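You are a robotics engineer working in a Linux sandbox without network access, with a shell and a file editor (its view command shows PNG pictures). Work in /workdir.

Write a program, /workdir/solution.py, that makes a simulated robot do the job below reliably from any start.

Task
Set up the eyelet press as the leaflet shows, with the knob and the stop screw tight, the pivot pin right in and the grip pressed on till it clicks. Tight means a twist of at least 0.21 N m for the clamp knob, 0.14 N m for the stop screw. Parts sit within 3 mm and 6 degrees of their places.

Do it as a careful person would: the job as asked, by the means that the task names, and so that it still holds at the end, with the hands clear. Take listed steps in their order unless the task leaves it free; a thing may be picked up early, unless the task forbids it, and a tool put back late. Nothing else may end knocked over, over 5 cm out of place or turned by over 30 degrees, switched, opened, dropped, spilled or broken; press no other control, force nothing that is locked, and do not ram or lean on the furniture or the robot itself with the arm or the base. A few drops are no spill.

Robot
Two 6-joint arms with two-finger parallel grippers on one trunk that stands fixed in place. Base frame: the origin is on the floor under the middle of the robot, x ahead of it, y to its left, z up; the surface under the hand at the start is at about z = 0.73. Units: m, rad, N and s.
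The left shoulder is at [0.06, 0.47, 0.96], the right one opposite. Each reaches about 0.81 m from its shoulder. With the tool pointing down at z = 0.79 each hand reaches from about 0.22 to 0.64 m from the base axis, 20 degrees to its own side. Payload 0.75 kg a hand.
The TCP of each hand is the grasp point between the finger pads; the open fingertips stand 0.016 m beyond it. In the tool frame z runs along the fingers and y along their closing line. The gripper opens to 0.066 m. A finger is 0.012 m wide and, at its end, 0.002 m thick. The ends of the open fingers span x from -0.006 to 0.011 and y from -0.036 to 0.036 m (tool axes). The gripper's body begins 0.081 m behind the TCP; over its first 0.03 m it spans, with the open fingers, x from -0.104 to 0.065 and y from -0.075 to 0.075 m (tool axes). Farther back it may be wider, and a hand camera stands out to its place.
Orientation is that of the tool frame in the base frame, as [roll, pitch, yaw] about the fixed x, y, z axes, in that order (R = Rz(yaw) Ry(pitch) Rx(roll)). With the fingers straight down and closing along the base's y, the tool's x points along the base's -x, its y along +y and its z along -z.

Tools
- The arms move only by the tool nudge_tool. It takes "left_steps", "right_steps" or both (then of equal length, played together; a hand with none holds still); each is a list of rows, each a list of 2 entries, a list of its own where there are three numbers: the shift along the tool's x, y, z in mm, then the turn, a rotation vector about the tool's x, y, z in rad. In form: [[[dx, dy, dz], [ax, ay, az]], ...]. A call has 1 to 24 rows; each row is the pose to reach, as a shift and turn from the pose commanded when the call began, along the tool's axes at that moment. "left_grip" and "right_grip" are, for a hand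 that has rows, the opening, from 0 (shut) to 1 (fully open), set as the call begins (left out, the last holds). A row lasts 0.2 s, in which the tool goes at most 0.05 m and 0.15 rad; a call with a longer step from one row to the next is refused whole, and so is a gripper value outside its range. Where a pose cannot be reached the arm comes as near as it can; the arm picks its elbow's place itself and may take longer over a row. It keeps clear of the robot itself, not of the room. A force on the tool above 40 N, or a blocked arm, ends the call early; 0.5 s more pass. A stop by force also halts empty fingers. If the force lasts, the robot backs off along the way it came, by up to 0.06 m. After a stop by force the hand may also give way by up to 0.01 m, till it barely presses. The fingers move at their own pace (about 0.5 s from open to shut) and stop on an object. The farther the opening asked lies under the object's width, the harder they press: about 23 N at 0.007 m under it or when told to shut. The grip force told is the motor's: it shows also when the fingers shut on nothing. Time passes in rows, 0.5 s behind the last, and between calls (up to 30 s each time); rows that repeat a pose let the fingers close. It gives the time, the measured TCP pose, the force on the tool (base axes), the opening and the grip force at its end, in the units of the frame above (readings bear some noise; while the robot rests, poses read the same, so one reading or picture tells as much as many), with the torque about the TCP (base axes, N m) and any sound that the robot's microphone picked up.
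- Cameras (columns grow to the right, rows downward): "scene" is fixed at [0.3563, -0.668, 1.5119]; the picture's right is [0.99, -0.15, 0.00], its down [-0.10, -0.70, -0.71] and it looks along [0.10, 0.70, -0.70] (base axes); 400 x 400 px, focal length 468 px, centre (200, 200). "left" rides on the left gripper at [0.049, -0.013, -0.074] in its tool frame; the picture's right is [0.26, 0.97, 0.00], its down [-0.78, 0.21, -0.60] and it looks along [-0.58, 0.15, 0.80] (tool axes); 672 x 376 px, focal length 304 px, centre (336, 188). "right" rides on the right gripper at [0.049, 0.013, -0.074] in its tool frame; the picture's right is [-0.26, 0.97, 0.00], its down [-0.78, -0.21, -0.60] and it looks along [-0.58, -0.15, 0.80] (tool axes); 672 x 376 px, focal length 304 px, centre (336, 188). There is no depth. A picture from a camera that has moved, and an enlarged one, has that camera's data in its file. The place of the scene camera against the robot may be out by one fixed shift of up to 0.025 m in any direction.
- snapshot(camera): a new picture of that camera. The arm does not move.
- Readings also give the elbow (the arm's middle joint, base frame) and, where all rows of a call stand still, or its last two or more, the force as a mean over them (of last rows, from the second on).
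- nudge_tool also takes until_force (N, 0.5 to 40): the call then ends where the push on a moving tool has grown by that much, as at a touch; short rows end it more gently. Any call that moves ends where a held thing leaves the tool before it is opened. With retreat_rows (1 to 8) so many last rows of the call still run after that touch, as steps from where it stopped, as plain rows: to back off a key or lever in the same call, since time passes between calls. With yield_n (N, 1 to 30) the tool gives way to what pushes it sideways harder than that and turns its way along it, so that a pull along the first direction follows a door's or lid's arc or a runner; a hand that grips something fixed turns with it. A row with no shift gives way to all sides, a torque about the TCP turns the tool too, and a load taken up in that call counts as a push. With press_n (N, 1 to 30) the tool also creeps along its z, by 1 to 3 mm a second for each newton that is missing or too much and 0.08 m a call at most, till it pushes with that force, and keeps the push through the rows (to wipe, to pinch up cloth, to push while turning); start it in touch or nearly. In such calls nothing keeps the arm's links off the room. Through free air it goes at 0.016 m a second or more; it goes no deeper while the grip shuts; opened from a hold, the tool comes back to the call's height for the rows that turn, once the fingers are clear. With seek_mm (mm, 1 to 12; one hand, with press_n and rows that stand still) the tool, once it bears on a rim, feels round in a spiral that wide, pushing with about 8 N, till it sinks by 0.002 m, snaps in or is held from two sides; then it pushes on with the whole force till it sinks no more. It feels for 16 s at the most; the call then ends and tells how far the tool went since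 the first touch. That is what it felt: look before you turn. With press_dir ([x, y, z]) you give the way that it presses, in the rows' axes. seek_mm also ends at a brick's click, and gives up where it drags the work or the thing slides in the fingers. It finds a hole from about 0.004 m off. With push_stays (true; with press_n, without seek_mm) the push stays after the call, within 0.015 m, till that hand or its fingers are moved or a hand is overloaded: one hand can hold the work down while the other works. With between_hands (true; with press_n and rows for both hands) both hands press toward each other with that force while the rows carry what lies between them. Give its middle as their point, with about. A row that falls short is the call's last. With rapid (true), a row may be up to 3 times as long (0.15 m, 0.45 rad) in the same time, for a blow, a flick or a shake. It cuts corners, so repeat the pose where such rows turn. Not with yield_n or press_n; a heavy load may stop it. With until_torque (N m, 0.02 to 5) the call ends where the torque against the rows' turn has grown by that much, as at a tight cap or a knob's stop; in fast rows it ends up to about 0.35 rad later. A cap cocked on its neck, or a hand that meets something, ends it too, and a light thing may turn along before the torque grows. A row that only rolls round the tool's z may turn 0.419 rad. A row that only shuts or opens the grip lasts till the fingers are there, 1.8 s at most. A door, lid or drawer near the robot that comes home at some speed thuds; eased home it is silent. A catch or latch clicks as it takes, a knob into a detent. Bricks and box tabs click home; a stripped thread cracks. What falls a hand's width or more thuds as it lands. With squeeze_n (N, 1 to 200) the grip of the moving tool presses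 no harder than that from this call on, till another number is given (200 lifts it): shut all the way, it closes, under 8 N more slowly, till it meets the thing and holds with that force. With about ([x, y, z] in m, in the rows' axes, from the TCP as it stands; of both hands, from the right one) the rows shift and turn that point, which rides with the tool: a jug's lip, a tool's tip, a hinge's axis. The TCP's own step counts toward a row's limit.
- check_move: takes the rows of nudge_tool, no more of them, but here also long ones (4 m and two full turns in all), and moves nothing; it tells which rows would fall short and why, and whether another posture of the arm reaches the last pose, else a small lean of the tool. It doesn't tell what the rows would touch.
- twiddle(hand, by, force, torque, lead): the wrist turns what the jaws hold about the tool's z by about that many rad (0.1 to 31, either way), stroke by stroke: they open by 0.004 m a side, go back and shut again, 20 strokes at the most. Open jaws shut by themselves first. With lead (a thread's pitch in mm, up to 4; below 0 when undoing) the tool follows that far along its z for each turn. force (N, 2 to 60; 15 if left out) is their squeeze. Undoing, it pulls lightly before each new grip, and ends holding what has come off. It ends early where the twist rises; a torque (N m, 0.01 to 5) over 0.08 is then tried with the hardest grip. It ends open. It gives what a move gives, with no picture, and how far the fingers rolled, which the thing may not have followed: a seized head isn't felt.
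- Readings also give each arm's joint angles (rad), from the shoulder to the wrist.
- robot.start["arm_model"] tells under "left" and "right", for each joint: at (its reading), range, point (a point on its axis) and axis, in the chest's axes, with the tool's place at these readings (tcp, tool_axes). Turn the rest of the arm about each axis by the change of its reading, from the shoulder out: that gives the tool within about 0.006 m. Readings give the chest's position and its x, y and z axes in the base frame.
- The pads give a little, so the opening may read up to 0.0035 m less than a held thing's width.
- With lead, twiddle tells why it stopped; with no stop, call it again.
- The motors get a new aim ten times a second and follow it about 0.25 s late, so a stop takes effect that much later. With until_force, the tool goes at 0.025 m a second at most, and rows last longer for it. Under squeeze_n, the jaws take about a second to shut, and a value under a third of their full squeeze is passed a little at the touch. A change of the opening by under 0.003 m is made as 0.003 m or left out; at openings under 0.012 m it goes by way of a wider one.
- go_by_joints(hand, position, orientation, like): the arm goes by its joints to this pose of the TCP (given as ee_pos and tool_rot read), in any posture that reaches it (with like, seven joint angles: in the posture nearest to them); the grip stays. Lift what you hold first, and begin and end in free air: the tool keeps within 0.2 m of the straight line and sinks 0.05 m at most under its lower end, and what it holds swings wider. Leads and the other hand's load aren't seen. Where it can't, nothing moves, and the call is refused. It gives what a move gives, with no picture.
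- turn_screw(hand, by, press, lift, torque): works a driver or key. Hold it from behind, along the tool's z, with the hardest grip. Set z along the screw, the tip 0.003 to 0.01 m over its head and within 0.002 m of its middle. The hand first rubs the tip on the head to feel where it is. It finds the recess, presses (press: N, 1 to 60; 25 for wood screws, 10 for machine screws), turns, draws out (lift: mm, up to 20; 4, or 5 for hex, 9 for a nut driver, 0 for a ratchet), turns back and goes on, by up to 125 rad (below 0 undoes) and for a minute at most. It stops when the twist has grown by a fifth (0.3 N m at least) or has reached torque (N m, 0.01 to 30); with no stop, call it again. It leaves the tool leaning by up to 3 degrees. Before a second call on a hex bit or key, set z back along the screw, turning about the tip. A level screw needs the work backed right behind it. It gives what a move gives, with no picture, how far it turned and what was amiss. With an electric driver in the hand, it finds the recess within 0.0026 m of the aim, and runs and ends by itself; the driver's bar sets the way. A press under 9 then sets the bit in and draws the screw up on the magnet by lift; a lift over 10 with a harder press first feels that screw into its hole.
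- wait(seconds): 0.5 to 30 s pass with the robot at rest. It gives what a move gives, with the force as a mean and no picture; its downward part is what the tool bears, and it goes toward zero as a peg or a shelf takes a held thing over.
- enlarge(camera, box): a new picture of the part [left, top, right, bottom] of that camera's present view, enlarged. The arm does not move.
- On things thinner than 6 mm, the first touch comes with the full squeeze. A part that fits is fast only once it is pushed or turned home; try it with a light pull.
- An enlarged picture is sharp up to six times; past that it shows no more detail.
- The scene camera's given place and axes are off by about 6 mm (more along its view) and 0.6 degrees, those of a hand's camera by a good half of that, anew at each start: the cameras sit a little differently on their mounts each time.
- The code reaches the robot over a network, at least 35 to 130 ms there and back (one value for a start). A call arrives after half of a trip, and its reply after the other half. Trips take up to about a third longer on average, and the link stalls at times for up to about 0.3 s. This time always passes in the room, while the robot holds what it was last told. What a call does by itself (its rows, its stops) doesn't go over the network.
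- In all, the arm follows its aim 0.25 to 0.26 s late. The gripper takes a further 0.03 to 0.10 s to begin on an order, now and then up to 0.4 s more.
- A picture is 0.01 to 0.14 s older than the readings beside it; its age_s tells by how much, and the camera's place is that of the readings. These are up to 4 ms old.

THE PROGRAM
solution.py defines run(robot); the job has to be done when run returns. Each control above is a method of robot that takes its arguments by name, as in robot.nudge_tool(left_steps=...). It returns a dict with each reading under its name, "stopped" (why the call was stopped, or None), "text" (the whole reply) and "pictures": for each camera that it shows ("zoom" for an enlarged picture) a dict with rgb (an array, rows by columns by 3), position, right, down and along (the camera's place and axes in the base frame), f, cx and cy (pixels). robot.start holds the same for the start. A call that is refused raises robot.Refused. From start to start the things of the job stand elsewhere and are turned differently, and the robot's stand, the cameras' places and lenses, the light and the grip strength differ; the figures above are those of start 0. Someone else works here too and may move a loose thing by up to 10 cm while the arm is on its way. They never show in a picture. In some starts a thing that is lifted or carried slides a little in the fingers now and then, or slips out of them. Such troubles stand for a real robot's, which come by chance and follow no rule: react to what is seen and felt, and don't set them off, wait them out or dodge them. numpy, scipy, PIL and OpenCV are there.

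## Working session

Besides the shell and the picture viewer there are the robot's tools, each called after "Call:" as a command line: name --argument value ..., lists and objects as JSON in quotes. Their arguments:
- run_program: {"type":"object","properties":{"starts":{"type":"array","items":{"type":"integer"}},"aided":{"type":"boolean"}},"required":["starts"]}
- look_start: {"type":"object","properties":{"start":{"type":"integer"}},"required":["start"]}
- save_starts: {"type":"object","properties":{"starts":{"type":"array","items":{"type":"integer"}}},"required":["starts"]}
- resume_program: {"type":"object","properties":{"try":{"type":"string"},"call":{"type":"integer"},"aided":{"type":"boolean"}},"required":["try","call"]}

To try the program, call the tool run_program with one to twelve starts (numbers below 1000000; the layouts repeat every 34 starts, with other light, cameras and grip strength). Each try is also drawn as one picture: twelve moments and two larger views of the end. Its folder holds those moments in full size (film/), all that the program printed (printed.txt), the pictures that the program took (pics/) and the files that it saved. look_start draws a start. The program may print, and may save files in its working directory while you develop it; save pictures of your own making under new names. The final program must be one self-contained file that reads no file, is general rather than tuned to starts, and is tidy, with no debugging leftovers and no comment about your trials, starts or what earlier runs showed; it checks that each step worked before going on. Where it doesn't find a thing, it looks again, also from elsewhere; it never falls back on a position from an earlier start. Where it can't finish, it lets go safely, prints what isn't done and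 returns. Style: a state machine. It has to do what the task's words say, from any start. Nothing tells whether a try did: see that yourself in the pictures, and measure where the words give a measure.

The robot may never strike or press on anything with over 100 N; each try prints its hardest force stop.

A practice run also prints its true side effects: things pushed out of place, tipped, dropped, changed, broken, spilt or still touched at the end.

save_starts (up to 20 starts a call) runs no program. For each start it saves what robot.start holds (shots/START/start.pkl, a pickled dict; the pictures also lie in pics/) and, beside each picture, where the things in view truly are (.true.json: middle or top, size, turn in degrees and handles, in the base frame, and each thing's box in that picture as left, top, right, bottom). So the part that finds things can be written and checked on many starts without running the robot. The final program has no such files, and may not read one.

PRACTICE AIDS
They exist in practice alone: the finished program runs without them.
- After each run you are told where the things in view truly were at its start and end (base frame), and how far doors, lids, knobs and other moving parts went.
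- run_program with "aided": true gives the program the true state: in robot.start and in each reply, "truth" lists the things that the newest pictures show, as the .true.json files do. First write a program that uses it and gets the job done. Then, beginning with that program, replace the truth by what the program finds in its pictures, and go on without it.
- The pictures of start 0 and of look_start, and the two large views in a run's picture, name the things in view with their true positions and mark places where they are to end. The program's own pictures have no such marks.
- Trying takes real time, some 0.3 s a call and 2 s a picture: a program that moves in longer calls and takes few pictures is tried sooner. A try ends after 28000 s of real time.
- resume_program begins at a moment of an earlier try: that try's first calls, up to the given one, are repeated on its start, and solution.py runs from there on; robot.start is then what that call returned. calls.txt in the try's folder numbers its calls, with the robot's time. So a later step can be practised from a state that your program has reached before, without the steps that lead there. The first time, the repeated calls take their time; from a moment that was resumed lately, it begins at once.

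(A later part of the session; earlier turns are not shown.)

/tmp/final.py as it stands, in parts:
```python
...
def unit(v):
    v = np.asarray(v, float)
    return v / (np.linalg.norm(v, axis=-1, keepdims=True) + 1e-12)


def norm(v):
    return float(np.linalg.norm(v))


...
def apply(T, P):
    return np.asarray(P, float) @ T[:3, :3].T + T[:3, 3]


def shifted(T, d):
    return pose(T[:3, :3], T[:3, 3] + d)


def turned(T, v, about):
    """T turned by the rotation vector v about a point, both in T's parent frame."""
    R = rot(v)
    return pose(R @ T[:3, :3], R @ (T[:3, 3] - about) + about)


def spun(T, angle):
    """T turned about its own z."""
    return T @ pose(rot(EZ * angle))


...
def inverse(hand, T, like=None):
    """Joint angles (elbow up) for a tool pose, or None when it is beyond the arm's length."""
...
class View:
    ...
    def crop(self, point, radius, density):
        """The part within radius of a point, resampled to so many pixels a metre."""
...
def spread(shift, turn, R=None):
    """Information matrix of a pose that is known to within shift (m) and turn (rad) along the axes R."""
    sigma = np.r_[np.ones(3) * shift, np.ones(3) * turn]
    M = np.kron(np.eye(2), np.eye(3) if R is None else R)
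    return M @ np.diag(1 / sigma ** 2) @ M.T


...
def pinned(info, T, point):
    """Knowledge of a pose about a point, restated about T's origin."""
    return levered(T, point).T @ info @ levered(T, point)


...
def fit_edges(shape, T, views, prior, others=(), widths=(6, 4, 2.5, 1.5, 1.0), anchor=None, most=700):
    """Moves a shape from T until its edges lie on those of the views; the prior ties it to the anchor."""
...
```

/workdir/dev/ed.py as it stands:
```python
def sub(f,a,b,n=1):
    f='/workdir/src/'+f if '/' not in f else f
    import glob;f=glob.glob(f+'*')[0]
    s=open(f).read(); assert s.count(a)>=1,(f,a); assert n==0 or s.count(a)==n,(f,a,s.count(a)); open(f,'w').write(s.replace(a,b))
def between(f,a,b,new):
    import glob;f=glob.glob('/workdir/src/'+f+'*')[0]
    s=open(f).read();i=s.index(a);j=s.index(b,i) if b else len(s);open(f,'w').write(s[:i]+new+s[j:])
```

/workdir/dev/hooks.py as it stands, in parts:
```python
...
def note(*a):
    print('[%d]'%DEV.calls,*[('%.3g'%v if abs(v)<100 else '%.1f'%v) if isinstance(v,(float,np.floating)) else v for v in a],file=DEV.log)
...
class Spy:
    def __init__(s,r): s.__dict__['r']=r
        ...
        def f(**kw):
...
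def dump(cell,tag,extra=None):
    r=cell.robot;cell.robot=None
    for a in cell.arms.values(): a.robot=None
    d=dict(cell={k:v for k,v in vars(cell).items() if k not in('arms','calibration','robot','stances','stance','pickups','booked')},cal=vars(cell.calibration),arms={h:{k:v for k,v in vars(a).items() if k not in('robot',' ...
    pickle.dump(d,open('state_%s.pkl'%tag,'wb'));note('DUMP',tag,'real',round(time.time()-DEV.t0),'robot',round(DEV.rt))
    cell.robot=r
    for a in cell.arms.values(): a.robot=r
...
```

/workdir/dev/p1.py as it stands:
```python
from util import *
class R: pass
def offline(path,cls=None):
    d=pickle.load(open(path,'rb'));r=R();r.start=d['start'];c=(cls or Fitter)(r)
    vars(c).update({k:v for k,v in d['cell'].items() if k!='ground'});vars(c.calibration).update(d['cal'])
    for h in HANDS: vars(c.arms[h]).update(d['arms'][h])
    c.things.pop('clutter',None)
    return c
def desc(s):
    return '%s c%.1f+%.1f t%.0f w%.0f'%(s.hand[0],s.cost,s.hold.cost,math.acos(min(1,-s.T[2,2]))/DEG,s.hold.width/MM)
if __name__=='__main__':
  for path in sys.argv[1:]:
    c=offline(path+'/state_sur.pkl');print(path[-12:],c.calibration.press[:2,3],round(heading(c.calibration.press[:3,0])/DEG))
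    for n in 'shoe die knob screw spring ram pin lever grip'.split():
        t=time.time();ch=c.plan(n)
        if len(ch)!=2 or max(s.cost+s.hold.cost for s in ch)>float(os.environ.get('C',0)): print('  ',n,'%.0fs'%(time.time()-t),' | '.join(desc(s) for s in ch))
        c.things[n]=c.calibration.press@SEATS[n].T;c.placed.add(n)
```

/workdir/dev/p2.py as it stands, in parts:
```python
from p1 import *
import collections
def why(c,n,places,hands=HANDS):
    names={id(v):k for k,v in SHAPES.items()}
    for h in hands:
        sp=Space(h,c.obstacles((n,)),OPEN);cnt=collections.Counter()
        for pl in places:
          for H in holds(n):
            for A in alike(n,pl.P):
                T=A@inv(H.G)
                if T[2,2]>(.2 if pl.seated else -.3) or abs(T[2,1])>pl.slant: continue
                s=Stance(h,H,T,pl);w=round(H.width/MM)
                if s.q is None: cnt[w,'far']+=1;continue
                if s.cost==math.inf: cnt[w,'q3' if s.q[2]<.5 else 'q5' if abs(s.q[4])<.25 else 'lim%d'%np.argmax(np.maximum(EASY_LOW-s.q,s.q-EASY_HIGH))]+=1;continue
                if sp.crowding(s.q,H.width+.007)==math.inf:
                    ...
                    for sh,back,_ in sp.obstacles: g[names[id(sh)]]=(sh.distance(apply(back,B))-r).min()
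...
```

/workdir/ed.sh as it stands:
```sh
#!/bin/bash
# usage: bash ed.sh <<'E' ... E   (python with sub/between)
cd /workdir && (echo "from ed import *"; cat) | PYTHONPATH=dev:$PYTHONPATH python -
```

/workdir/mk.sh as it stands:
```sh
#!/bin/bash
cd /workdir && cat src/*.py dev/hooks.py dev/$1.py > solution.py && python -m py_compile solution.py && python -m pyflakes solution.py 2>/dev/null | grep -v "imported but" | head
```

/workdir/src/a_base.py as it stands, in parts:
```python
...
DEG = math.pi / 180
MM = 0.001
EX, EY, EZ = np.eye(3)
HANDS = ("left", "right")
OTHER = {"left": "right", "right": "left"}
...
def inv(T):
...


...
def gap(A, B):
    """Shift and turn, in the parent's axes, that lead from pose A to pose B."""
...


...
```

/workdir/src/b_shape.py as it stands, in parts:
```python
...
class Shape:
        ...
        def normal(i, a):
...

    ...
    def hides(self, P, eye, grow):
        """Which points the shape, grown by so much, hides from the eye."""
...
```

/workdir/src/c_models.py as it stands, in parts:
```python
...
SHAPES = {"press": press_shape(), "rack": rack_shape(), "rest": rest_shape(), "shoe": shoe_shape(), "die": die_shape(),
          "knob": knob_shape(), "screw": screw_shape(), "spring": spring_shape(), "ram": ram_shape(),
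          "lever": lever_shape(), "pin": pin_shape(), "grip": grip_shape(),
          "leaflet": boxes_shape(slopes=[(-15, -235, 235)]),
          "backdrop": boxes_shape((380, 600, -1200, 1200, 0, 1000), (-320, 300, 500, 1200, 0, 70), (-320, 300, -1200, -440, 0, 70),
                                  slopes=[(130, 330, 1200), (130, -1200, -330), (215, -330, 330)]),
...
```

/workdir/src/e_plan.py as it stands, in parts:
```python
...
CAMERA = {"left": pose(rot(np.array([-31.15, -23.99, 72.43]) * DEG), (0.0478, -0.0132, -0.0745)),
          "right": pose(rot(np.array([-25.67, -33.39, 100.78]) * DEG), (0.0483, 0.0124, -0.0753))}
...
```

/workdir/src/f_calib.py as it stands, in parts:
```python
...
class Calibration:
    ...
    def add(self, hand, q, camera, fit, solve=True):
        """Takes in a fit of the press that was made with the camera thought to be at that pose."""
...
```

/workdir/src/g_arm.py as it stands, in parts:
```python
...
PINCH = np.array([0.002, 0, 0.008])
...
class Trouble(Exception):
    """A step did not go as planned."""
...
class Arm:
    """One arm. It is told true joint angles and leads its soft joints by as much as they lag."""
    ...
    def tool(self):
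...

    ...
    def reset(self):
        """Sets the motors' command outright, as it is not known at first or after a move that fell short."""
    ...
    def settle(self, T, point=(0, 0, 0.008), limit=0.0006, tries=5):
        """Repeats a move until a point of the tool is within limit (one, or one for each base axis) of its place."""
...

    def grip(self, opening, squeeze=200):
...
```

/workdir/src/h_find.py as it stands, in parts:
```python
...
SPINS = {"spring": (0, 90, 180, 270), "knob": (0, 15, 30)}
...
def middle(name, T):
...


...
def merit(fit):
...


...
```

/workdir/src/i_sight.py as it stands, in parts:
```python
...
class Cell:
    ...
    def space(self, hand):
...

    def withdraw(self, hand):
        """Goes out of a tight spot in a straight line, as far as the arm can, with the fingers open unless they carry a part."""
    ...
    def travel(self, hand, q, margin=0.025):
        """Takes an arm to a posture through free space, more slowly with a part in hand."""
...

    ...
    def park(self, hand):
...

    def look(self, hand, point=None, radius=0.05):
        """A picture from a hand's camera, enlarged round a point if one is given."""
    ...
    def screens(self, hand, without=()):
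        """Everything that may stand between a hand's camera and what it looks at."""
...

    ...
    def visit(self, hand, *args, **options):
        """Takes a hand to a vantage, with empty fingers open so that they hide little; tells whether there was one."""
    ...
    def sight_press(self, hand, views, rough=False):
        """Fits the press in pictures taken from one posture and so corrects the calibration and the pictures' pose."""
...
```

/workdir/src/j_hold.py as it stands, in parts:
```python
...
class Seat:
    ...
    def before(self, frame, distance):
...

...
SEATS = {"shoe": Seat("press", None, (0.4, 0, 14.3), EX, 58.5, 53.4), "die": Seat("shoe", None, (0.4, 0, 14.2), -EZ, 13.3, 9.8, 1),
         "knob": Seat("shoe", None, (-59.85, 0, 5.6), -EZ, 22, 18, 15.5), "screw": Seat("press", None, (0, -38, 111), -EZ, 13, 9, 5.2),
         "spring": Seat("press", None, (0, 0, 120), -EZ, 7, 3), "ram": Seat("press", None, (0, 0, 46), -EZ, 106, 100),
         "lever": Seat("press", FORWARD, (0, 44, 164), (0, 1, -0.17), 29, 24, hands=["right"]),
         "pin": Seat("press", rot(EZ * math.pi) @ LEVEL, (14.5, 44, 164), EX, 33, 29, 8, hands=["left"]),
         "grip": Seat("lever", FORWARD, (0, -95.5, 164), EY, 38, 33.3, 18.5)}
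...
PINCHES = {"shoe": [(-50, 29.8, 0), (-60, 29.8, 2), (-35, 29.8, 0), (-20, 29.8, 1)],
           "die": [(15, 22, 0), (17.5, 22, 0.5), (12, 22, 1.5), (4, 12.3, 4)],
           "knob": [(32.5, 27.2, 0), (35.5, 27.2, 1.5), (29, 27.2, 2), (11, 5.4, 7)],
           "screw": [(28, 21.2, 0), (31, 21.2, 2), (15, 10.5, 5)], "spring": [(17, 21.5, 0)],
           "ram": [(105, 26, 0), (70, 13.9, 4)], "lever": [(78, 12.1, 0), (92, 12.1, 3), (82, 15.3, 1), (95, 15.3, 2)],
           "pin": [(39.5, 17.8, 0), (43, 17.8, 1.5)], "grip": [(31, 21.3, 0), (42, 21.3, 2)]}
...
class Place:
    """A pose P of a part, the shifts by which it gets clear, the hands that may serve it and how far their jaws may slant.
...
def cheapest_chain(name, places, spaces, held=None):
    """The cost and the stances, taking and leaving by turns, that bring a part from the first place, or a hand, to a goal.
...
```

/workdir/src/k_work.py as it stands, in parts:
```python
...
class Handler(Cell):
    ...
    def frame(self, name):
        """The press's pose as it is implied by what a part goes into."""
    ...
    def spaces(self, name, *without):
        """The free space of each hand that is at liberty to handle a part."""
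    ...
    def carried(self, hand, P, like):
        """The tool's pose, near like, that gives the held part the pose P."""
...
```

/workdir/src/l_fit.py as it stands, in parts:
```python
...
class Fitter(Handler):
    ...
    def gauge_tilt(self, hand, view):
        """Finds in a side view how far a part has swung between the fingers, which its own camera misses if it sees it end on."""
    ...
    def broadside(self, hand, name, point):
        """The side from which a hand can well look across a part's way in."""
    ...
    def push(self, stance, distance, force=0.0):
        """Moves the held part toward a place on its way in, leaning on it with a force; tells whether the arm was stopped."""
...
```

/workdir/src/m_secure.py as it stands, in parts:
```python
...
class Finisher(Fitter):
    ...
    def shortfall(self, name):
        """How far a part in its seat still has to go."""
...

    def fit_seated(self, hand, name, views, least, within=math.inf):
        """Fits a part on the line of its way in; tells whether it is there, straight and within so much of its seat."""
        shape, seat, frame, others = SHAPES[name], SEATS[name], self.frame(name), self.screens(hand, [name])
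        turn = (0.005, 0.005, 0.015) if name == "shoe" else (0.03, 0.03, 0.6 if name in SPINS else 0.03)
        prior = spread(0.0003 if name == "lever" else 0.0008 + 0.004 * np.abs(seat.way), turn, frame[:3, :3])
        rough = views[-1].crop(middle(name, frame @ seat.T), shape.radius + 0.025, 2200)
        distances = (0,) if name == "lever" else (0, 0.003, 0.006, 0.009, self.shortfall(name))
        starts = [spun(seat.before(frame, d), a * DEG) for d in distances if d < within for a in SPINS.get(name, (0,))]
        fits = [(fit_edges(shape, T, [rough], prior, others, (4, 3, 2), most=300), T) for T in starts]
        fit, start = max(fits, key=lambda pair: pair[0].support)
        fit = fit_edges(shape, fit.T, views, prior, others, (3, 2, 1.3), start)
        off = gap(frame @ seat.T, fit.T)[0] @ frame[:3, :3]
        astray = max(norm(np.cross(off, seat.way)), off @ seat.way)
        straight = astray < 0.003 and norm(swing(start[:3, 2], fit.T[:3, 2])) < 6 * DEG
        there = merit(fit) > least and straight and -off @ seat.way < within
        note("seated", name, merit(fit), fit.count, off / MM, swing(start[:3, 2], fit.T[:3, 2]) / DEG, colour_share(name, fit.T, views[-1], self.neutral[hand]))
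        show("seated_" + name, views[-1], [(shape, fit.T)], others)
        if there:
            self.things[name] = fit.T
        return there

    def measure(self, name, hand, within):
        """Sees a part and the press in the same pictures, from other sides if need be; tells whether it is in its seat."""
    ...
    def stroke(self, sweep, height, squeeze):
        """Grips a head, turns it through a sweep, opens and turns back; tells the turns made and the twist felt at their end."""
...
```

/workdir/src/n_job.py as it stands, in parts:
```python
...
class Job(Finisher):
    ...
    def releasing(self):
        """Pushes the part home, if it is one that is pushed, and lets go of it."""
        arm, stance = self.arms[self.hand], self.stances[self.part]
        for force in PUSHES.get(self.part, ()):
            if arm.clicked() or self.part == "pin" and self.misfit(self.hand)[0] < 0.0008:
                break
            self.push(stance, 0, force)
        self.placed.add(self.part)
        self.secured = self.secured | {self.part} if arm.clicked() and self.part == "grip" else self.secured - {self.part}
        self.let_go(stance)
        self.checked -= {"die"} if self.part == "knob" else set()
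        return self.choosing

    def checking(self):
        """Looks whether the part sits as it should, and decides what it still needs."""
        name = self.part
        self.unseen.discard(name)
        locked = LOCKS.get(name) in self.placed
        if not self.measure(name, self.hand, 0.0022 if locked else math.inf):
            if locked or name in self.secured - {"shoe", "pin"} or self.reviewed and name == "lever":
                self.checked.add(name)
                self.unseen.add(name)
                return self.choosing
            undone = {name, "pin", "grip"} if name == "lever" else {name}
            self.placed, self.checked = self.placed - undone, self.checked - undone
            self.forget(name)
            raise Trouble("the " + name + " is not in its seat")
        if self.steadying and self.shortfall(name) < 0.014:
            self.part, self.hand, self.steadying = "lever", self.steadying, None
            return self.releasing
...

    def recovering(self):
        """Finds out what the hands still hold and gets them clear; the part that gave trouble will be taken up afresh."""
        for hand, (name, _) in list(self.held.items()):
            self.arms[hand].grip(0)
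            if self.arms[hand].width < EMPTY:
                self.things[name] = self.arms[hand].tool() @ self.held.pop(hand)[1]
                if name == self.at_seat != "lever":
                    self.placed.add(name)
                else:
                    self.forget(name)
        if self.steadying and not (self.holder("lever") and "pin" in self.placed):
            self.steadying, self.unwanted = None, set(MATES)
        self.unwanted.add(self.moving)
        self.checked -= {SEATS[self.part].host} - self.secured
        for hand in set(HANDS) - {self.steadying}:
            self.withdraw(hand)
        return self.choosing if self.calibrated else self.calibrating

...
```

View /workdir/pics/m1.png

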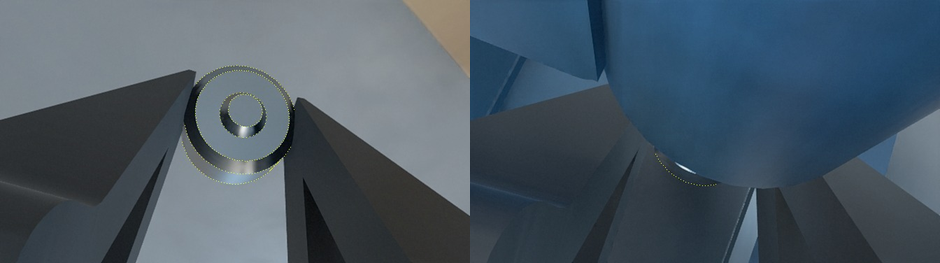

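```bash
cd /workdir; grep -n "def hides" -A14 src/b_shape.py; bash ed.sh <<'E'
# both arms after a stop
sub('g_','''    def __init__(self, robot, hand, calibration, held):
        self.robot, self.hand, self.calibration, self.held = robot, hand, calibration, held
''','''    def __init__(self, robot, hand, calibration, held, arms):
        self.robot, self.hand, self.calibration, self.held, self.arms = robot, hand, calibration, held, arms
''')
sub('g_','''"""Sets the motors' command outright, as it is not known at first or after a move that fell short."""''','''"""Sets the motors' command outright, as it is not known at first or after either arm was stopped."""''')
sub('g_','''            if reason:
                self.reset()
                return reason''','''            if reason:
                self.arms[OTHER[self.hand]].reset()
                self.reset()
                return reason''')
sub('i_','''        self.things, self.certainty, self.held, self.neutral = {}, {}, {}, {}
        self.arms = {hand: Arm(robot, hand, self.calibration, self.held) for hand in HANDS}
''','''        self.things, self.certainty, self.held, self.neutral, self.arms = {}, {}, {}, {}, {}
        self.arms.update({hand: Arm(robot, hand, self.calibration, self.held, self.arms) for hand in HANDS})
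''')
# dip in the plan
sub('j_','''    def __init__(self, host, R, place, way, entry, rim, release=0, hands=HANDS):''','''    def __init__(self, host, R, place, way, entry, rim, release=0, hands=HANDS, dip=0):''')
sub('j_','''self.entry, self.rim, self.release = entry * MM, rim * MM, release * MM''','''self.entry, self.rim, self.release, self.dip = entry * MM, rim * MM, release * MM, dip * DEG''')
sub('j_','''        return frame @ shifted(self.T, -self.way * distance)
''','''        return frame @ shifted(self.T, -self.way * distance)

    def offered(self, frame, distance):
        """The pose in which the part is carried so far before its place; the lever goes in nose down, clear of the ram."""
        P = self.before(frame, distance)
        return turned(P, -frame[:3, 0] * self.dip, P[:3, 3])
''')
sub('j_','29, 24, hands=["right"])','29, 24, hands=["right"], dip=3)')
sub('l_','''# The lever goes in nose down, clear of the ram.
DIP = 3 * DEG
''','')
sub('l_','''        seat, frame = SEATS[name], self.frame(name)
        P = seat.before(frame, distance)
        T = self.carried(stance.hand, turned(P, frame[:3, 0] * -DIP * (name == "lever"), P[:3, 3]), stance.T)
''','''        seat = SEATS[name]
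        T = self.carried(stance.hand, seat.offered(self.frame(name), distance), stance.T)
''')
sub('k_','Place(seat.before(frame, seat.release), [out]','Place(seat.offered(frame, seat.release), [out]')
# hidden by the press
sub('j_','''    def check(self, space):
''','''    def blinded(self, space):
        """Whether the press hides the part from the hand's camera while it is held before its seat."""
        T = shifted(self.T, self.place.exits[0])
        return any(shape.hides(apply(back @ T, [PINCH]), apply(back @ T, CAMERA[self.hand][:3, 3]), 0).any()
                   for shape, back, _ in space.obstacles if shape is SHAPES["press"])

    def check(self, space):
''')
sub('j_','''            if self.place.turn:
''','''            if self.place.seated and self.place.exits:
                extra += 4 * self.blinded(space)
            if self.place.turn:
''')
# lever's swing
sub('l_','''    def sight_seat(self, hand, eye):
''','''    def gauge_swing(self, eye, view):
        """Finds in a view from above how the lever is turned within its play on the pin, where a touch may have moved it."""
        T, others = self.things["lever"], self.screens(eye, ["lever"])
        starts = [turned(T, EZ * a * DEG, T[:3, 3]) for a in np.linspace(-5, 5, 21)]
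        prior = spread(0.0003, (0.002, 0.002, 0.01))
        fits = [fit_edges(SHAPES["lever"], S, [view], pinned(prior, S, T[:3, 3]), others, (4, 2.5, 1.5), most=300) for S in starts]
        fit = max(fits, key=lambda f: merit(f) - norm(gap(T, f.T)[1]))
        note("gauge swing", merit(fit), fit.count, gap(T, fit.T)[1] / DEG, np.round([merit(f) for f in fits], 2))
        if merit(fit) > 0.58:
            self.things["lever"] = fit.T

    def sight_seat(self, hand, eye):
''')
sub('l_','''            self.gauge_tilt(hand, view.crop(centre, 0.045, 3000))
''','''            self.gauge_tilt(hand, view.crop(centre, 0.045, 3000))
        if name == "grip" and abs(unit(mouth - view.T[:3, 3]) @ frame[:3, 0]) < 0.7:
            self.gauge_swing(eye, view.crop(mouth, 0.06, 2500))
''')
between('m_','    def measure(self','    def stroke(self','''    def measure(self, name, hand, within):
        """Sees a part and the press in the same pictures, from other sides if need be; tells whether it is in its seat.

        How the lever and its grip are swung shows only from above.
        """
        seat, radius = SEATS[name], SHAPES[name].radius
        place = self.frame(name) @ seat.T
        spot = apply(place, {"shoe": (-0.05, 0, 0.012), "grip": -EZ * 0.01}.get(name, EZ * PINCHES[name][0][0] * MM))
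        for eye in [eye for eye in (hand, OTHER[hand], hand) if eye != self.steadying]:
            views = []
            self.park(OTHER[eye])
            for side in [EZ] * (name in ("lever", "grip")) + [self.broadside(eye, name, spot)]:
                if self.visit(eye, spot, 0.18 + radius / 2, side + self.rng.normal(size=3) * 0.1, without=SEATS, room=0.025):
                    pair = [self.look(eye), self.look(eye, middle(name, place), radius + 0.025)]
                    views += pair if self.sight_press(eye, pair) else []
            framed = views and (seat.host == "press" or self.fit_seated(eye, seat.host, views, 0.4))
            if framed and self.fit_seated(eye, name, views, 0.54, within):
                return True
        return False

''')
E
grep -n "def between" -A8 dev/ed.py; grep -n "def stroke" src/m_secure.py; grep -n "'held'" dev/hooks.py | cut -c1-60
```

```text
105:    def hides(self, P, eye, grow):
106-        """Which points the shape, grown by so much, hides from the eye."""
107-        a = (P @ self.planes[:, :3].T + (self.planes[:, 3] - grow)).astype(np.float32)
108-        b = (self.planes[:, :3] @ eye + (self.planes[:, 3] - grow)).astype(np.float32)
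109-        rise = b - a
110-        t = -a / np.where(np.abs(rise) < 1e-9, np.float32(1e-9), rise)
111-        enter = np.maximum.reduceat(np.where(rise < 0, t, 0), self.starts, axis=1)
112-        leave = np.minimum.reduceat(np.where(rise >= 0, t, 1), self.starts, axis=1)
113-        return (np.maximum(enter, 0) < np.minimum(leave, 1)).any(1)
114-
115-    def facing(self, eye):
116-        """The samples that would show as an edge from the eye, and which of them lie on an outline."""
117-        v = eye - self.P
118-        a, b = (v * self.A).sum(1) > 0, (v * self.B).sum(1) > 0
119-        index = np.flatnonzero(np.where(self.sharp, a | b, a != b))
5:def between(f,a,b,new):
6-    import glob;f=glob.glob('/workdir/src/'+f+'*')[0]
7-    s=open(f).read();i=s.index(a);j=s.index(b,i) if b else len(s);open(f,'w').write(s[:i]+new+s[j:])
53:    def stroke(self, sweep, height, squeeze):
24:                if o and c and n and c.calibration.press 
36:    d=dict(cell={k:v for k,v in vars(cell).items() if k n
72:        if m['held']: c.held[h]=m['held']
73:        a.opening=a.told=0 if m['held'] else OPEN
```

```bash
cd /workdir; sed -i "s/if k not in('robot','calibration','reply','held')/if k not in('robot','calibration','reply','held','arms')/" dev/hooks.py; bash ed.sh <<'E'
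sub('m_','''        rough = views[-1].crop(middle(name, frame @ seat.T), shape.radius + 0.025, 2200)
        distances = (0,) if name == "lever" else (0, 0.003, 0.006, 0.009, self.shortfall(name))
        starts = [spun(seat.before(frame, d), a * DEG) for d in distances if d < within for a in SPINS.get(name, (0,))]
        fits = [(fit_edges(shape, T, [rough], prior, others, (4, 3, 2), most=300), T) for T in starts]
''','''        rough = [view.crop(middle(name, frame @ seat.T), shape.radius + 0.025, 2200) for view in views[1::2]]
        distances = (0, 0.003, 0.006, 0.009, self.shortfall(name))
        starts = [spun(seat.before(frame, d), a * DEG) for d in distances if d < within for a in SPINS.get(name, (0,))]
        if name == "lever":
            starts = [turned(starts[0], EZ * a * DEG, starts[0][:3, 3]) for a in (0, -2, 2)]
        fits = [(fit_edges(shape, T, rough, prior, others, (4, 3, 2), most=300), T) for T in starts]
''')
sub('m_','''    def fit_seated(self''','''    def sway(self):
        """The shift that would bring the grip to the middle of the lever's sideways play."""
        press = self.calibration.press
        return -press[:3, 0] * middle("grip", inv(press) @ self.things["grip"])[0]

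    def fit_seated(self''')
open('/workdir/src/m_secure.py','a').write('''
    def straighten(self):
        """Swings the lever straight by shutting the fingers lightly round the place where the grip belongs."""
        P = shifted(self.things["grip"], self.sway())
        chain = cheapest_chain("grip", [Place(P, [], slant=0.8, goal=goal) for goal in (False, True)], self.spaces("grip"))[1]
        if not chain:
            raise Trouble("there is no way to straighten the lever")
        hand, arm, T, out = chain[0].hand, self.arms[chain[0].hand], chain[0].T, chain[0].back * 0.05
        self.park(OTHER[hand])
        self.withdraw(hand)
        arm.opening = 0.05
        self.travel(hand, inverse(hand, shifted(T, out)))
        self.sight_press(hand, [self.look(hand)])
        self.way_out[hand] = (T, out, arm.opening)
        arm.settle(T, PINCH, (0.0007, 0.002, 0.001))
        note("straighten", self.sway() @ self.calibration.press[:3, :3] / MM, (inv(T) @ arm.tool())[:3, 3] / MM, T[2, 1])
        arm.grip(0, 10)
        self.withdraw(hand)
''')
sub('n_','''            self.push(stance, 0, force)
''','''            if self.push(stance, 0, force):
                break
''')
sub('n_','''        self.checked.add(name)
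        if name == "die" and''','''        if name == "grip" and norm(self.sway()) > 0.0013 + 0.0003 * self.pokes["lever"] ** 2:
            return self.straightening
        self.checked.add(name)
        if name == "die" and''')
sub('n_','''    def recovering(self):''','''    def straightening(self):
        self.pokes["lever"] += 1
        self.straighten()
        return self.checking

    def recovering(self):''')
E
./mk.sh t10; cd dev; cat > p25.py <<'E'
from p2 import *
for path in sys.argv[1:]:
    c=offline(path+'/state_end.pkl',Job);P=c.calibration.press@SEATS['grip'].T;t=time.time()
    ch=cheapest_chain("grip", [Place(P, [], slant=0.8, goal=goal) for goal in (False, True)], c.spaces("grip"))[1]
    print(path[-12:],desc(ch[0]),round(ch[0].T[2,1],2),'%.1f'%(time.time()-t))
E
python p25.py ../runs/048_start*; C=5 timeout 500 python p1.py ../runs/048_start{42,37,39,13} | grep -E "start|die|lever|shoe"
```

```text
/048_start13 r c0.3+0.1 t40 w21 0.0 0.1
/048_start36 r c0.8+0.0 t25 w21 -0.26 0.1
/048_start37 r c0.1+0.0 t10 w21 0.0 0.1
/048_start39 r c2.4+0.0 t31 w21 0.5 0.1
/048_start42 r c0.1+0.0 t20 w21 0.0 0.1
/048_start44 l c0.1+0.3 t20 w21 0.0 0.1
/048_start50 r c0.1+0.0 t20 w21 0.0 0.1
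s/048_start7 r c0.1+0.0 t10 w21 0.0 0.1
/048_start42 [0.5  0.02] 7
   die 8s l c0.8+2.0 t55 w22 | l c4.4+2.0 t55 w22
   lever 0s r c2.3+3.2 t31 w12 | r c1.2+3.2 t27 w12
/048_start37 [0.46 0.  ] -4
   shoe 0s l c2.3+1.3 t20 w30 | l c4.9+1.3 t20 w30
   die 6s l c1.6+2.0 t55 w22 | l c3.4+2.0 t55 w22
/048_start39 [0.54 0.02] 33
   shoe 2s 
   die 10s r c2.9+2.1 t60 w22 | r c16.3+2.1 t60 w22
   lever 9s r c1.7+1.3 t8 w12 | r c8.8+1.3 t52 w12 | r c4.2+2.5 t30 w15 | r c4.3+2.5 t89 w15
/048_start13 [0.5  0.11] 5
   shoe 1s l c3.8+1.3 t20 w30 | l c1.9+1.3 t20 w30 | l c2.5+1.5 t40 w30 | l c2.0+1.5 t40 w30
   die 7s l c1.2+2.0 t55 w22 | l c3.4+2.0 t55 w22
   lever 1s r c1.4+8.8 t50 w12 | r c4.1+8.8 t47 w12
```

Call:
run_program --starts '[34,35,38,41,43,46,48,49,51,52,53,73]' --aided true

```text
start 34: the program ran to its end; ended at 2301 s after 870 calls; force stops 0; side effects: none; picture: runs/049_start34/film.png
truly, at the start (base frame, m): die shoe middle [0.449, 0.027, 0.735], turned 37.0 degrees; eyelet die middle [0.529, 0.167, 0.742], turned 111.0 degrees; return spring middle [0.346, 0.043, 0.743], turned 83.0 degrees; press ram middle [0.462, 0.241, 0.797], turned -72.0 degrees; press lever middle [0.574, -0.23, 0.762], turned -171.0 degrees; pivot pin middle [0.483, -0.241, 0.755], turned -46.0 degrees; clamp knob middle [0.541, 0.322, 0.744], turned 20.0 degrees; stop screw middle [0.427, 0.302, 0.741], turned 154.0 degrees; lever grip middle [0.558, -0.314, 0.759], turned -46.0 degrees; lever rest middle [0.549, -0.261, 0.742], turned -46.0 degrees; tooling rack middle [0.411, 0.196, 0.752], turned -72.0 degrees
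truly, at the end (base frame, m): die shoe middle [0.521, -0.047, 0.749], turned -76.0 degrees; eyelet die middle [0.553, -0.039, 0.756], turned 105.0 degrees; return spring middle [0.553, -0.04, 0.863], turned 130.0 degrees; press ram middle [0.553, -0.039, 0.831], turned -169.0 degrees; press lever middle [0.562, -0.078, 0.894], turned 102.0 degrees; pivot pin middle [0.533, 0.001, 0.894], turned -76.0 degrees; clamp knob middle [0.495, -0.054, 0.755], turned 144.0 degrees; stop screw middle [0.562, -0.076, 0.858], turned -97.0 degrees; lever grip middle [0.583, -0.164, 0.892], turned 15.0 degrees
The press is set up.

start 35: the program ran to its end; ended at 2125 s after 763 calls; force stops 2, the hardest at 40 N; side effects: none; picture: runs/049_start35/film.png
truly, at the start (base frame, m): die shoe middle [0.272, 0.179, 0.735], turned -92.0 degrees; eyelet die middle [0.334, 0.28, 0.742], turned 22.0 degrees; return spring middle [0.369, 0.029, 0.743], turned 145.0 degrees; press ram middle [0.371, 0.401, 0.797], turned -82.0 degrees; press lever middle [0.553, -0.067, 0.762], turned -172.0 degrees; pivot pin middle [0.461, -0.077, 0.755], turned -47.0 degrees; clamp knob middle [0.439, 0.298, 0.744], turned -92.0 degrees; stop screw middle [0.398, 0.261, 0.741], turned -12.0 degrees; lever grip middle [0.535, -0.151, 0.759], turned -47.0 degrees; lever rest middle [0.527, -0.098, 0.742], turned -47.0 degrees; tooling rack middle [0.313, 0.364, 0.752], turned -82.0 degrees
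truly, at the end (base frame, m): die shoe middle [0.422, 0.096, 0.749], turned -77.0 degrees; eyelet die middle [0.455, 0.104, 0.756], turned -10.0 degrees; return spring middle [0.455, 0.103, 0.863], turned -157.0 degrees; press ram middle [0.455, 0.104, 0.831], turned -132.0 degrees; press lever middle [0.464, 0.066, 0.894], turned 105.0 degrees; pivot pin middle [0.436, 0.145, 0.894], turned -77.0 degrees; clamp knob middle [0.397, 0.09, 0.755], turned -178.0 degrees; stop screw middle [0.464, 0.067, 0.858], turned -150.0 degrees; lever grip middle [0.485, -0.02, 0.892], turned 16.0 degrees; tooling rack middle [0.313, 0.364, 0.752], turned -81.0 degrees
Trouble while fitting the spring: the spring is not where it was
The press is set up.

start 38: the program ran to its end; ended at 2283 s after 902 calls; force stops 0; side effects: none; picture: runs/049_start38/film.png
truly, at the start (base frame, m): die shoe middle [0.389, 0.113, 0.735], turned 68.0 degrees; eyelet die middle [0.439, 0.098, 0.752], turned -125.0 degrees; return spring middle [0.323, 0.257, 0.74], turned 151.0 degrees; press ram middle [0.493, 0.346, 0.797], turned -95.0 degrees; press lever middle [0.483, -0.192, 0.762], turned 136.0 degrees; pivot pin middle [0.42, -0.126, 0.755], turned -99.0 degrees; clamp knob middle [0.532, 0.163, 0.744], turned 72.0 degrees; stop screw middle [0.369, 0.244, 0.738], turned -5.0 degrees; lever grip middle [0.406, -0.23, 0.759], turned -100.0 degrees; lever rest middle [0.443, -0.19, 0.742], turned -99.0 degrees; tooling rack middle [0.428, 0.323, 0.752], turned -95.0 degrees
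truly, at the end (base frame, m): die shoe middle [0.48, 0.029, 0.749], turned -98.0 degrees; eyelet die middle [0.513, 0.024, 0.756], turned 11.0 degrees; return spring middle [0.513, 0.025, 0.863], turned 87.0 degrees; press ram middle [0.513, 0.026, 0.831], turned 35.0 degrees; press lever middle [0.507, -0.014, 0.894], turned 78.0 degrees; pivot pin middle [0.509, 0.07, 0.894], turned -98.0 degrees; clamp knob middle [0.453, 0.033, 0.755], turned 160.0 degrees; stop screw middle [0.507, -0.012, 0.858], turned 94.0 degrees; lever grip middle [0.495, -0.101, 0.893], turned -6.0 degrees; board cover middle [0.39, -0.543, 0.743], turned -8.0 degrees
Trouble while fitting the spring: the spring is not where it was
Trouble while fitting the lever: the right arm cannot follow a line
Trouble while fitting the lever: the right arm was stopped: it ended far from its aim
The press is set up.

start 41: the program ran to its end; ended at 2399 s after 928 calls; force stops 0; side effects: none; picture: runs/049_start41/film.png
truly, at the start (base frame, m): die shoe middle [0.576, -0.251, 0.735], turned 41.0 degrees; eyelet die middle [0.306, -0.028, 0.742], turned 50.0 degrees; return spring middle [0.322, 0.165, 0.743], turned -26.0 degrees; press ram middle [0.522, 0.225, 0.797], turned -56.0 degrees; press lever middle [0.368, -0.291, 0.762], turned 153.0 degrees; pivot pin middle [0.288, -0.246, 0.755], turned -82.0 degrees; clamp knob middle [0.496, 0.023, 0.744], turned 151.0 degrees; stop screw middle [0.476, 0.22, 0.753], turned -14.0 degrees; lever grip middle [0.306, -0.349, 0.759], turned -82.0 degrees; lever rest middle [0.329, -0.301, 0.742], turned -82.0 degrees; tooling rack middle [0.486, 0.167, 0.752], turned -56.0 degrees
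truly, at the end (base frame, m): die shoe middle [0.457, -0.128, 0.749], turned -86.0 degrees; eyelet die middle [0.49, -0.126, 0.756], turned -71.0 degrees; return spring middle [0.49, -0.127, 0.863], turned -27.0 degrees; press ram middle [0.489, -0.126, 0.831], turned -30.0 degrees; press lever middle [0.492, -0.166, 0.894], turned 93.0 degrees; pivot pin middle [0.478, -0.083, 0.894], turned -87.0 degrees; clamp knob middle [0.429, -0.13, 0.755], turned 117.0 degrees; stop screw middle [0.492, -0.164, 0.858], turned 100.0 degrees; lever grip middle [0.497, -0.254, 0.892], turned 73.0 degrees; lower tape shell middle [0.354, 0.711, 0.74], turned -107.0 degrees; small parts board middle [0.431, 0.441, 0.741], turned -87.0 degrees; brake ring middle [0.461, 0.418, 0.751], turned -87.0 degrees; tape spool middle [0.399, 0.793, 0.737], turned -72.0 degrees; board cover middle [0.478, -0.708, 0.743], turned 3.0 degrees; lever rest middle [0.329, -0.301, 0.742], turned -82.0 degrees
Trouble while fitting the shoe: the right arm was stopped: the held thing left the tool
Trouble while fitting the shoe: the shoe lies otherwise than was thought
Trouble while fitting the screw: the screw is not where it was
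The press is set up.

start 43: the program ran to its end; ended at 2436 s after 920 calls; force stops 4, the hardest at 40 N; side effects: none; picture: runs/049_start43/film.png
truly, at the start (base frame, m): die shoe middle [0.238, 0.01, 0.735], turned 156.0 degrees; eyelet die middle [0.466, 0.291, 0.742], turned -6.0 degrees; return spring middle [0.336, -0.07, 0.757], turned -78.0 degrees; press ram middle [0.345, 0.283, 0.797], turned -76.0 degrees; press lever middle [0.431, -0.247, 0.762], turned 149.0 degrees; pivot pin middle [0.353, -0.197, 0.755], turned -86.0 degrees; clamp knob middle [0.356, 0.179, 0.744], turned -144.0 degrees; stop screw middle [0.333, 0.086, 0.741], turned -108.0 degrees; lever grip middle [0.364, -0.301, 0.759], turned -86.0 degrees; lever rest middle [0.391, -0.254, 0.742], turned -86.0 degrees; tooling rack middle [0.291, 0.241, 0.752], turned -76.0 degrees; eyelet press leaflet middle [0.669, 0.016, 0.863], turned -90.0 degrees
truly, at the end (base frame, m): die shoe middle [0.355, -0.063, 0.749], turned -89.0 degrees; eyelet die middle [0.388, -0.063, 0.756], turned 82.0 degrees; return spring middle [0.388, -0.062, 0.863], turned -1.0 degrees; press ram middle [0.389, -0.062, 0.831], turned -123.0 degrees; press lever middle [0.389, -0.102, 0.894], turned 92.0 degrees; pivot pin middle [0.378, -0.018, 0.894], turned -89.0 degrees; clamp knob middle [0.328, -0.064, 0.755], turned 151.0 degrees; stop screw middle [0.389, -0.1, 0.858], turned 167.0 degrees; lever grip middle [0.391, -0.19, 0.892], turned 4.0 degrees; rewind button middle [0.32, 0.481, 0.747], turned -89.0 degrees; spring drum middle [0.377, 0.536, 0.746], turned -89.0 degrees; small parts board middle [0.349, 0.507, 0.741], turned -89.0 degrees; brake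 ring middle [0.378, 0.483, 0.751], turned -89.0 degrees; board cover middle [0.357, -0.643, 0.743], turned 1.0 degrees; lower tape shell middle [0.281, 0.779, 0.74], turned -109.0 degrees; sewing tape leaflet middle [0.599, 0.683, 0.863], turned -89.0 degrees
Trouble while fitting the screw: the left arm was stopped: the force on the tool passed its limit at 40 N (the re
Trouble while fitting the screw: the left arm was stopped: the force on the tool passed its limit at 40 N (the re
Trouble while fitting the screw: the left arm was stopped: the force on the tool passed its limit at 40 N (the re
Trouble while fitting the screw: the left arm was stopped: the force on the tool passed its limit at 40 N (the re
Trouble while fitting the screw: the left arm was stopped: the held thing left the tool
The press is set up.

start 46: the program ran to its end; ended at 2315 s after 848 calls; force stops 1, the hardest at 40 N; side effects: none; picture: runs/049_start46/film.png
truly, at the start (base frame, m): die shoe middle [0.366, 0.25, 0.735], turned 102.0 degrees; eyelet die middle [0.637, 0.032, 0.742], turned -174.0 degrees; return spring middle [0.55, 0.238, 0.743], turned -116.0 degrees; press ram middle [0.441, 0.131, 0.797], turned -42.0 degrees; press lever middle [0.644, -0.336, 0.762], turned 134.0 degrees; pivot pin middle [0.583, -0.267, 0.755], turned -101.0 degrees; clamp knob middle [0.615, 0.076, 0.744], turned -67.0 degrees; stop screw middle [0.437, 0.073, 0.753], turned -68.0 degrees; lever grip middle [0.566, -0.371, 0.759], turned -102.0 degrees; tooling rack middle [0.421, 0.066, 0.752], turned -42.0 degrees; rewind button middle [0.371, 0.398, 0.747], turned -79.0 degrees; brake ring middle [0.428, 0.409, 0.751], turned -79.0 degrees; small parts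 board middle [0.395, 0.428, 0.741], turned -79.0 degrees
truly, at the end (base frame, m): die shoe middle [0.498, -0.132, 0.749], turned -79.0 degrees; eyelet die middle [0.53, -0.126, 0.756], turned -149.0 degrees; return spring middle [0.531, -0.126, 0.863], turned 166.0 degrees; press ram middle [0.531, -0.126, 0.831], turned -21.0 degrees; press lever middle [0.538, -0.165, 0.894], turned 102.0 degrees; pivot pin middle [0.513, -0.084, 0.894], turned -79.0 degrees; clamp knob middle [0.472, -0.138, 0.755], turned 120.0 degrees; stop screw middle [0.538, -0.163, 0.858], turned -87.0 degrees; lever grip middle [0.555, -0.251, 0.893], turned 14.0 degrees; lower tape shell middle [0.282, 0.685, 0.74], turned -99.0 degrees; spring drum middle [0.417, 0.461, 0.746], turned -79.0 degrees; rewind button middle [0.371, 0.398, 0.747], turned -79.0 degrees; small parts board middle [0.395, 0.428, 0.741], turned -79.0 degrees; tape spool middle [0.315, 0.772, 0.737], turned -64.0 degrees; brake ring middle [0.428, 0.409, 0.751], turned -79.0 degrees; sewing tape leaflet middle [0.611, 0.644, 0.863], turned -79.0 degrees
Trouble while fitting the die: the die is not where it was
Trouble while fitting the die: there is no way to handle the die
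Trouble while fitting the die: there is no way to handle the die
Trouble while fitting the die: the left arm was stopped: the force on the tool passed its limit at 40 N (the re
The press is set up.

start 48: the program ran to its end; ended at 2178 s after 773 calls; force stops 0; side effects: none; picture: runs/049_start48/film.png
truly, at the start (base frame, m): die shoe middle [0.557, 0.176, 0.735], turned -2.0 degrees; eyelet die middle [0.269, 0.252, 0.754], turned 91.0 degrees; return spring middle [0.512, 0.153, 0.743], turned -41.0 degrees; press ram middle [0.403, 0.318, 0.797], turned -60.0 degrees; press lever middle [0.368, -0.252, 0.762], turned 130.0 degrees; pivot pin middle [0.311, -0.18, 0.755], turned -105.0 degrees; clamp knob middle [0.452, 0.097, 0.744], turned 5.0 degrees; stop screw middle [0.393, 0.134, 0.741], turned 58.0 degrees; lever grip middle [0.288, -0.282, 0.759], turned -105.0 degrees; lever rest middle [0.328, -0.246, 0.742], turned -105.0 degrees; tooling rack middle [0.363, 0.262, 0.752], turned -60.0 degrees
truly, at the end (base frame, m): die shoe middle [0.407, -0.047, 0.749], turned -86.0 degrees; eyelet die middle [0.44, -0.045, 0.756], turned -10.0 degrees; press ram middle [0.44, -0.044, 0.831], turned -101.0 degrees; press lever middle [0.442, -0.084, 0.894], turned 96.0 degrees; pivot pin middle [0.428, -0.001, 0.894], turned -86.0 degrees; clamp knob middle [0.38, -0.048, 0.755], turned 172.0 degrees; stop screw middle [0.442, -0.082, 0.858], turned -169.0 degrees; lever grip middle [0.448, -0.172, 0.893], turned 6.0 degrees; small parts board middle [0.378, 0.523, 0.741], turned -86.0 degrees; brake ring middle [0.408, 0.5, 0.751], turned -86.0 degrees; board cover middle [0.432, -0.626, 0.743], turned 4.0 degrees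; lower tape shell middle [0.299, 0.792, 0.74], turned -106.0 degrees
Trouble while fitting the knob: the knob is not where it was
The press is set up.

start 49: the program ran to its end; ended at 2212 s after 778 calls; force stops 0; side effects: none; picture: runs/049_start49/film.png
truly, at the start (base frame, m): die shoe middle [0.499, 0.147, 0.735], turned -52.0 degrees; eyelet die middle [0.391, 0.29, 0.742], turned 137.0 degrees; return spring middle [0.363, 0.343, 0.743], turned 173.0 degrees; press ram middle [0.396, 0.483, 0.797], turned -88.0 degrees; press lever middle [0.371, -0.061, 0.762], turned 170.0 degrees; pivot pin middle [0.281, -0.042, 0.755], turned -65.0 degrees; clamp knob middle [0.437, 0.433, 0.744], turned 37.0 degrees; stop screw middle [0.308, 0.28, 0.741], turned -25.0 degrees; lever grip middle [0.329, -0.136, 0.759], turned -65.0 degrees; lever rest middle [0.337, -0.082, 0.742], turned -65.0 degrees; tooling rack middle [0.335, 0.452, 0.752], turned -88.0 degrees
truly, at the end (base frame, m): die shoe middle [0.352, 0.154, 0.749], turned -77.0 degrees; eyelet die middle [0.384, 0.161, 0.756], turned -60.0 degrees; return spring middle [0.384, 0.161, 0.863], turned 135.0 degrees; press ram middle [0.384, 0.161, 0.831], turned -159.0 degrees; press lever middle [0.393, 0.123, 0.894], turned 103.0 degrees; pivot pin middle [0.366, 0.202, 0.894], turned -77.0 degrees; clamp knob middle [0.326, 0.148, 0.755], turned -149.0 degrees; stop screw middle [0.393, 0.124, 0.858], turned -151.0 degrees; lever grip middle [0.412, 0.036, 0.892], turned 16.0 degrees; tooling rack middle [0.335, 0.452, 0.752], turned -88.0 degrees; board cover middle [0.469, -0.414, 0.743], turned 13.0 degrees
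Trouble while fitting the lever: the right arm cannot follow a line
The press is set up.

start 51: the program ran to its end; ended at 1855 s after 676 calls; force stops 0; side effects: none; picture: runs/049_start51/film.png
truly, at the start (base frame, m): die shoe middle [0.242, 0.116, 0.735], turned 52.0 degrees; eyelet die middle [0.419, 0.479, 0.742], turned -79.0 degrees; return spring middle [0.24, 0.051, 0.743], turned -115.0 degrees; press ram middle [0.329, 0.451, 0.797], turned -72.0 degrees; press lever middle [0.452, -0.078, 0.762], turned 134.0 degrees; pivot pin middle [0.39, -0.009, 0.755], turned -101.0 degrees; clamp knob middle [0.426, 0.317, 0.744], turned 51.0 degrees; stop screw middle [0.291, 0.256, 0.741], turned 36.0 degrees; lever grip middle [0.374, -0.113, 0.759], turned -101.0 degrees; lever rest middle [0.411, -0.075, 0.742], turned -101.0 degrees; tooling rack middle [0.279, 0.405, 0.752], turned -72.0 degrees; eyelet press leaflet middle [0.663, 0.163, 0.863], turned -87.0 degrees
truly, at the end (base frame, m): die shoe middle [0.348, 0.108, 0.749], turned -79.0 degrees; eyelet die middle [0.38, 0.114, 0.756], turned -123.0 degrees; return spring middle [0.38, 0.115, 0.863], turned -164.0 degrees; press ram middle [0.38, 0.115, 0.831], turned -155.0 degrees; press lever middle [0.388, 0.076, 0.894], turned 95.0 degrees; pivot pin middle [0.362, 0.156, 0.894], turned -79.0 degrees; clamp knob middle [0.321, 0.102, 0.755], turned -139.0 degrees; stop screw middle [0.388, 0.077, 0.858], turned -135.0 degrees; lever grip middle [0.405, -0.011, 0.893], turned 14.0 degrees; brake ring middle [0.273, 0.649, 0.751], turned -78.0 degrees; rewind button middle [0.216, 0.637, 0.747], turned -78.0 degrees; small parts board middle [0.24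, 0.668, 0.741], turned -78.0 degrees; spring drum middle [0.262, 0.701, 0.746], turned -78.0 degrees; tooling rack middle [0.279, 0.405, 0.752], turned -72.0 degrees; board cover middle [0.453, -0.463, 0.743], turned 12.0 degrees
The press is set up.

start 52: the program ran to its end; ended at 2162 s after 767 calls; force stops 5, the hardest at 40 N; side effects: none; picture: runs/049_start52/film.png
truly, at the start (base frame, m): die shoe middle [0.298, 0.113, 0.735], turned -150.0 degrees; eyelet die middle [0.566, 0.295, 0.742], turned -76.0 degrees; return spring middle [0.307, 0.372, 0.743], turned 60.0 degrees; press ram middle [0.499, 0.352, 0.797], turned -92.0 degrees; press lever middle [0.391, -0.096, 0.762], turned 170.0 degrees; pivot pin middle [0.301, -0.076, 0.755], turned -66.0 degrees; clamp knob middle [0.457, 0.246, 0.744], turned -54.0 degrees; stop screw middle [0.4, 0.209, 0.741], turned 77.0 degrees; lever grip middle [0.347, -0.17, 0.759], turned -66.0 degrees; lever rest middle [0.356, -0.117, 0.742], turned -66.0 degrees; tooling rack middle [0.436, 0.327, 0.752], turned -92.0 degrees; eyelet press leaflet middle [0.651, -0.032, 0.863], turned -82.0 degrees
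truly, at the end (base frame, m): die shoe middle [0.412, 0.033, 0.749], turned -91.0 degrees; eyelet die middle [0.445, 0.033, 0.756], turned -110.0 degrees; return spring middle [0.446, 0.033, 0.863], turned 109.0 degrees; press ram middle [0.445, 0.033, 0.831], turned -152.0 degrees; press lever middle [0.444, -0.007, 0.894], turned 83.0 degrees; pivot pin middle [0.437, 0.077, 0.894], turned -91.0 degrees; clamp knob middle [0.385, 0.034, 0.755], turned 108.0 degrees; stop screw middle [0.444, -0.005, 0.858], turned -165.0 degrees; lever grip middle [0.442, -0.095, 0.892], turned 1.0 degrees; board cover middle [0.39, -0.546, 0.743], turned -1.0 degrees
Trouble while fitting the shoe: the shoe is not where it was
The press is set up.

start 53: the program ran to its end; ended at 2090 s after 751 calls; force stops 0; side effects: none; picture: runs/049_start53/film.png
truly, at the start (base frame, m): die shoe middle [0.505, -0.13, 0.735], turned -143.0 degrees; eyelet die middle [0.523, -0.198, 0.742], turned 89.0 degrees; return spring middle [0.236, 0.123, 0.743], turned 154.0 degrees; press ram middle [0.454, 0.077, 0.797], turned -119.0 degrees; press lever middle [0.492, -0.345, 0.762], turned -177.0 degrees; pivot pin middle [0.4, -0.346, 0.755], turned -52.0 degrees; clamp knob middle [0.456, -0.025, 0.744], turned -171.0 degrees; stop screw middle [0.408, -0.012, 0.741], turned 87.0 degrees; lever grip middle [0.467, -0.427, 0.759], turned -52.0 degrees; tooling rack middle [0.386, 0.083, 0.752], turned -119.0 degrees; lever rest middle [0.463, -0.373, 0.742], turned -52.0 degrees; brake ring middle [0.351, 0.361, 0.751], turned -84.0 degrees; rewind button middle [0.293, 0.355, 0.747], turned -84.0 degrees
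truly, at the end (base frame, m): die shoe middle [0.377, -0.184, 0.749], turned -84.0 degrees; eyelet die middle [0.41, -0.18, 0.756], turned 124.0 degrees; return spring middle [0.41, -0.18, 0.863], turned 110.0 degrees; press ram middle [0.41, -0.18, 0.831], turned -27.0 degrees; press lever middle [0.415, -0.22, 0.894], turned 102.0 degrees; pivot pin middle [0.395, -0.138, 0.894], turned -84.0 degrees; clamp knob middle [0.35, -0.187, 0.755], turned 80.0 degrees; stop screw middle [0.414, -0.218, 0.858], turned -134.0 degrees; lever grip middle [0.425, -0.307, 0.893], turned 9.0 degrees; lower tape shell middle [0.228, 0.648, 0.74], turned -104.0 degrees; tape spool middle [0.268, 0.732, 0.737], turned -69.0 degrees; spring drum middle [0.345, 0.414, 0.746], turned -84.0 degrees; sewing tape leaflet middle [0.553, 0.581, 0.863], turned -84.0 degrees; small parts board middle [0.32, 0.383, 0.741], turned -84.0 degrees; brake ring middle [0.351, 0.361, 0.751], turned -84.0 degrees; board cover middle [0.43, -0.762, 0.743], turned 6.0 degrees
The press is set up.

start 73: the program ran to its end; ended at 2628 s after 952 calls; force stops 0; side effects: none; picture: runs/049_start73/film.png
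truly, at the start (base frame, m): die shoe middle [0.321, 0.023, 0.735], turned 86.0 degrees; eyelet die middle [0.242, 0.147, 0.742], turned 111.0 degrees; return spring middle [0.531, 0.28, 0.743], turned 86.0 degrees; press ram middle [0.379, 0.294, 0.797], turned -56.0 degrees; press lever middle [0.517, -0.09, 0.762], turned -153.0 degrees; pivot pin middle [0.433, -0.129, 0.755], turned -28.0 degrees; clamp knob middle [0.444, 0.174, 0.744], turned 97.0 degrees; stop screw middle [0.311, 0.239, 0.753], turned -109.0 degrees; lever grip middle [0.527, -0.175, 0.759], turned -28.0 degrees; tooling rack middle [0.344, 0.236, 0.752], turned -56.0 degrees; lever rest middle [0.502, -0.128, 0.742], turned -28.0 degrees
truly, at the end (base frame, m): die shoe middle [0.508, 0.006, 0.749], turned -57.0 degrees; eyelet die middle [0.536, 0.024, 0.756], turned -3.0 degrees; return spring middle [0.536, 0.025, 0.863], turned -6.0 degrees; press ram middle [0.537, 0.025, 0.831], turned -11.0 degrees; press lever middle [0.558, -0.008, 0.894], turned -56.0 degrees; pivot pin middle [0.505, 0.057, 0.894], turned -57.0 degrees; clamp knob middle [0.486, -0.008, 0.755], turned 133.0 degrees; stop screw middle [0.557, -0.007, 0.858], turned -146.0 degrees; lever grip middle [0.605, -0.083, 0.893], turned 34.0 degrees; sewing tape leaflet middle [0.325, 0.77, 0.863], turned -57.0 degrees; spring drum middle [0.213, 0.528, 0.746], turned -57.0 degrees; brake ring middle [0.242, 0.484, 0.751], turned -57.0 degrees; small parts board middle [0.205, 0.489, 0.741], turned -57.0 degrees
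Trouble while fitting the shoe: there is no way to handle the shoe
The press is set up.
```

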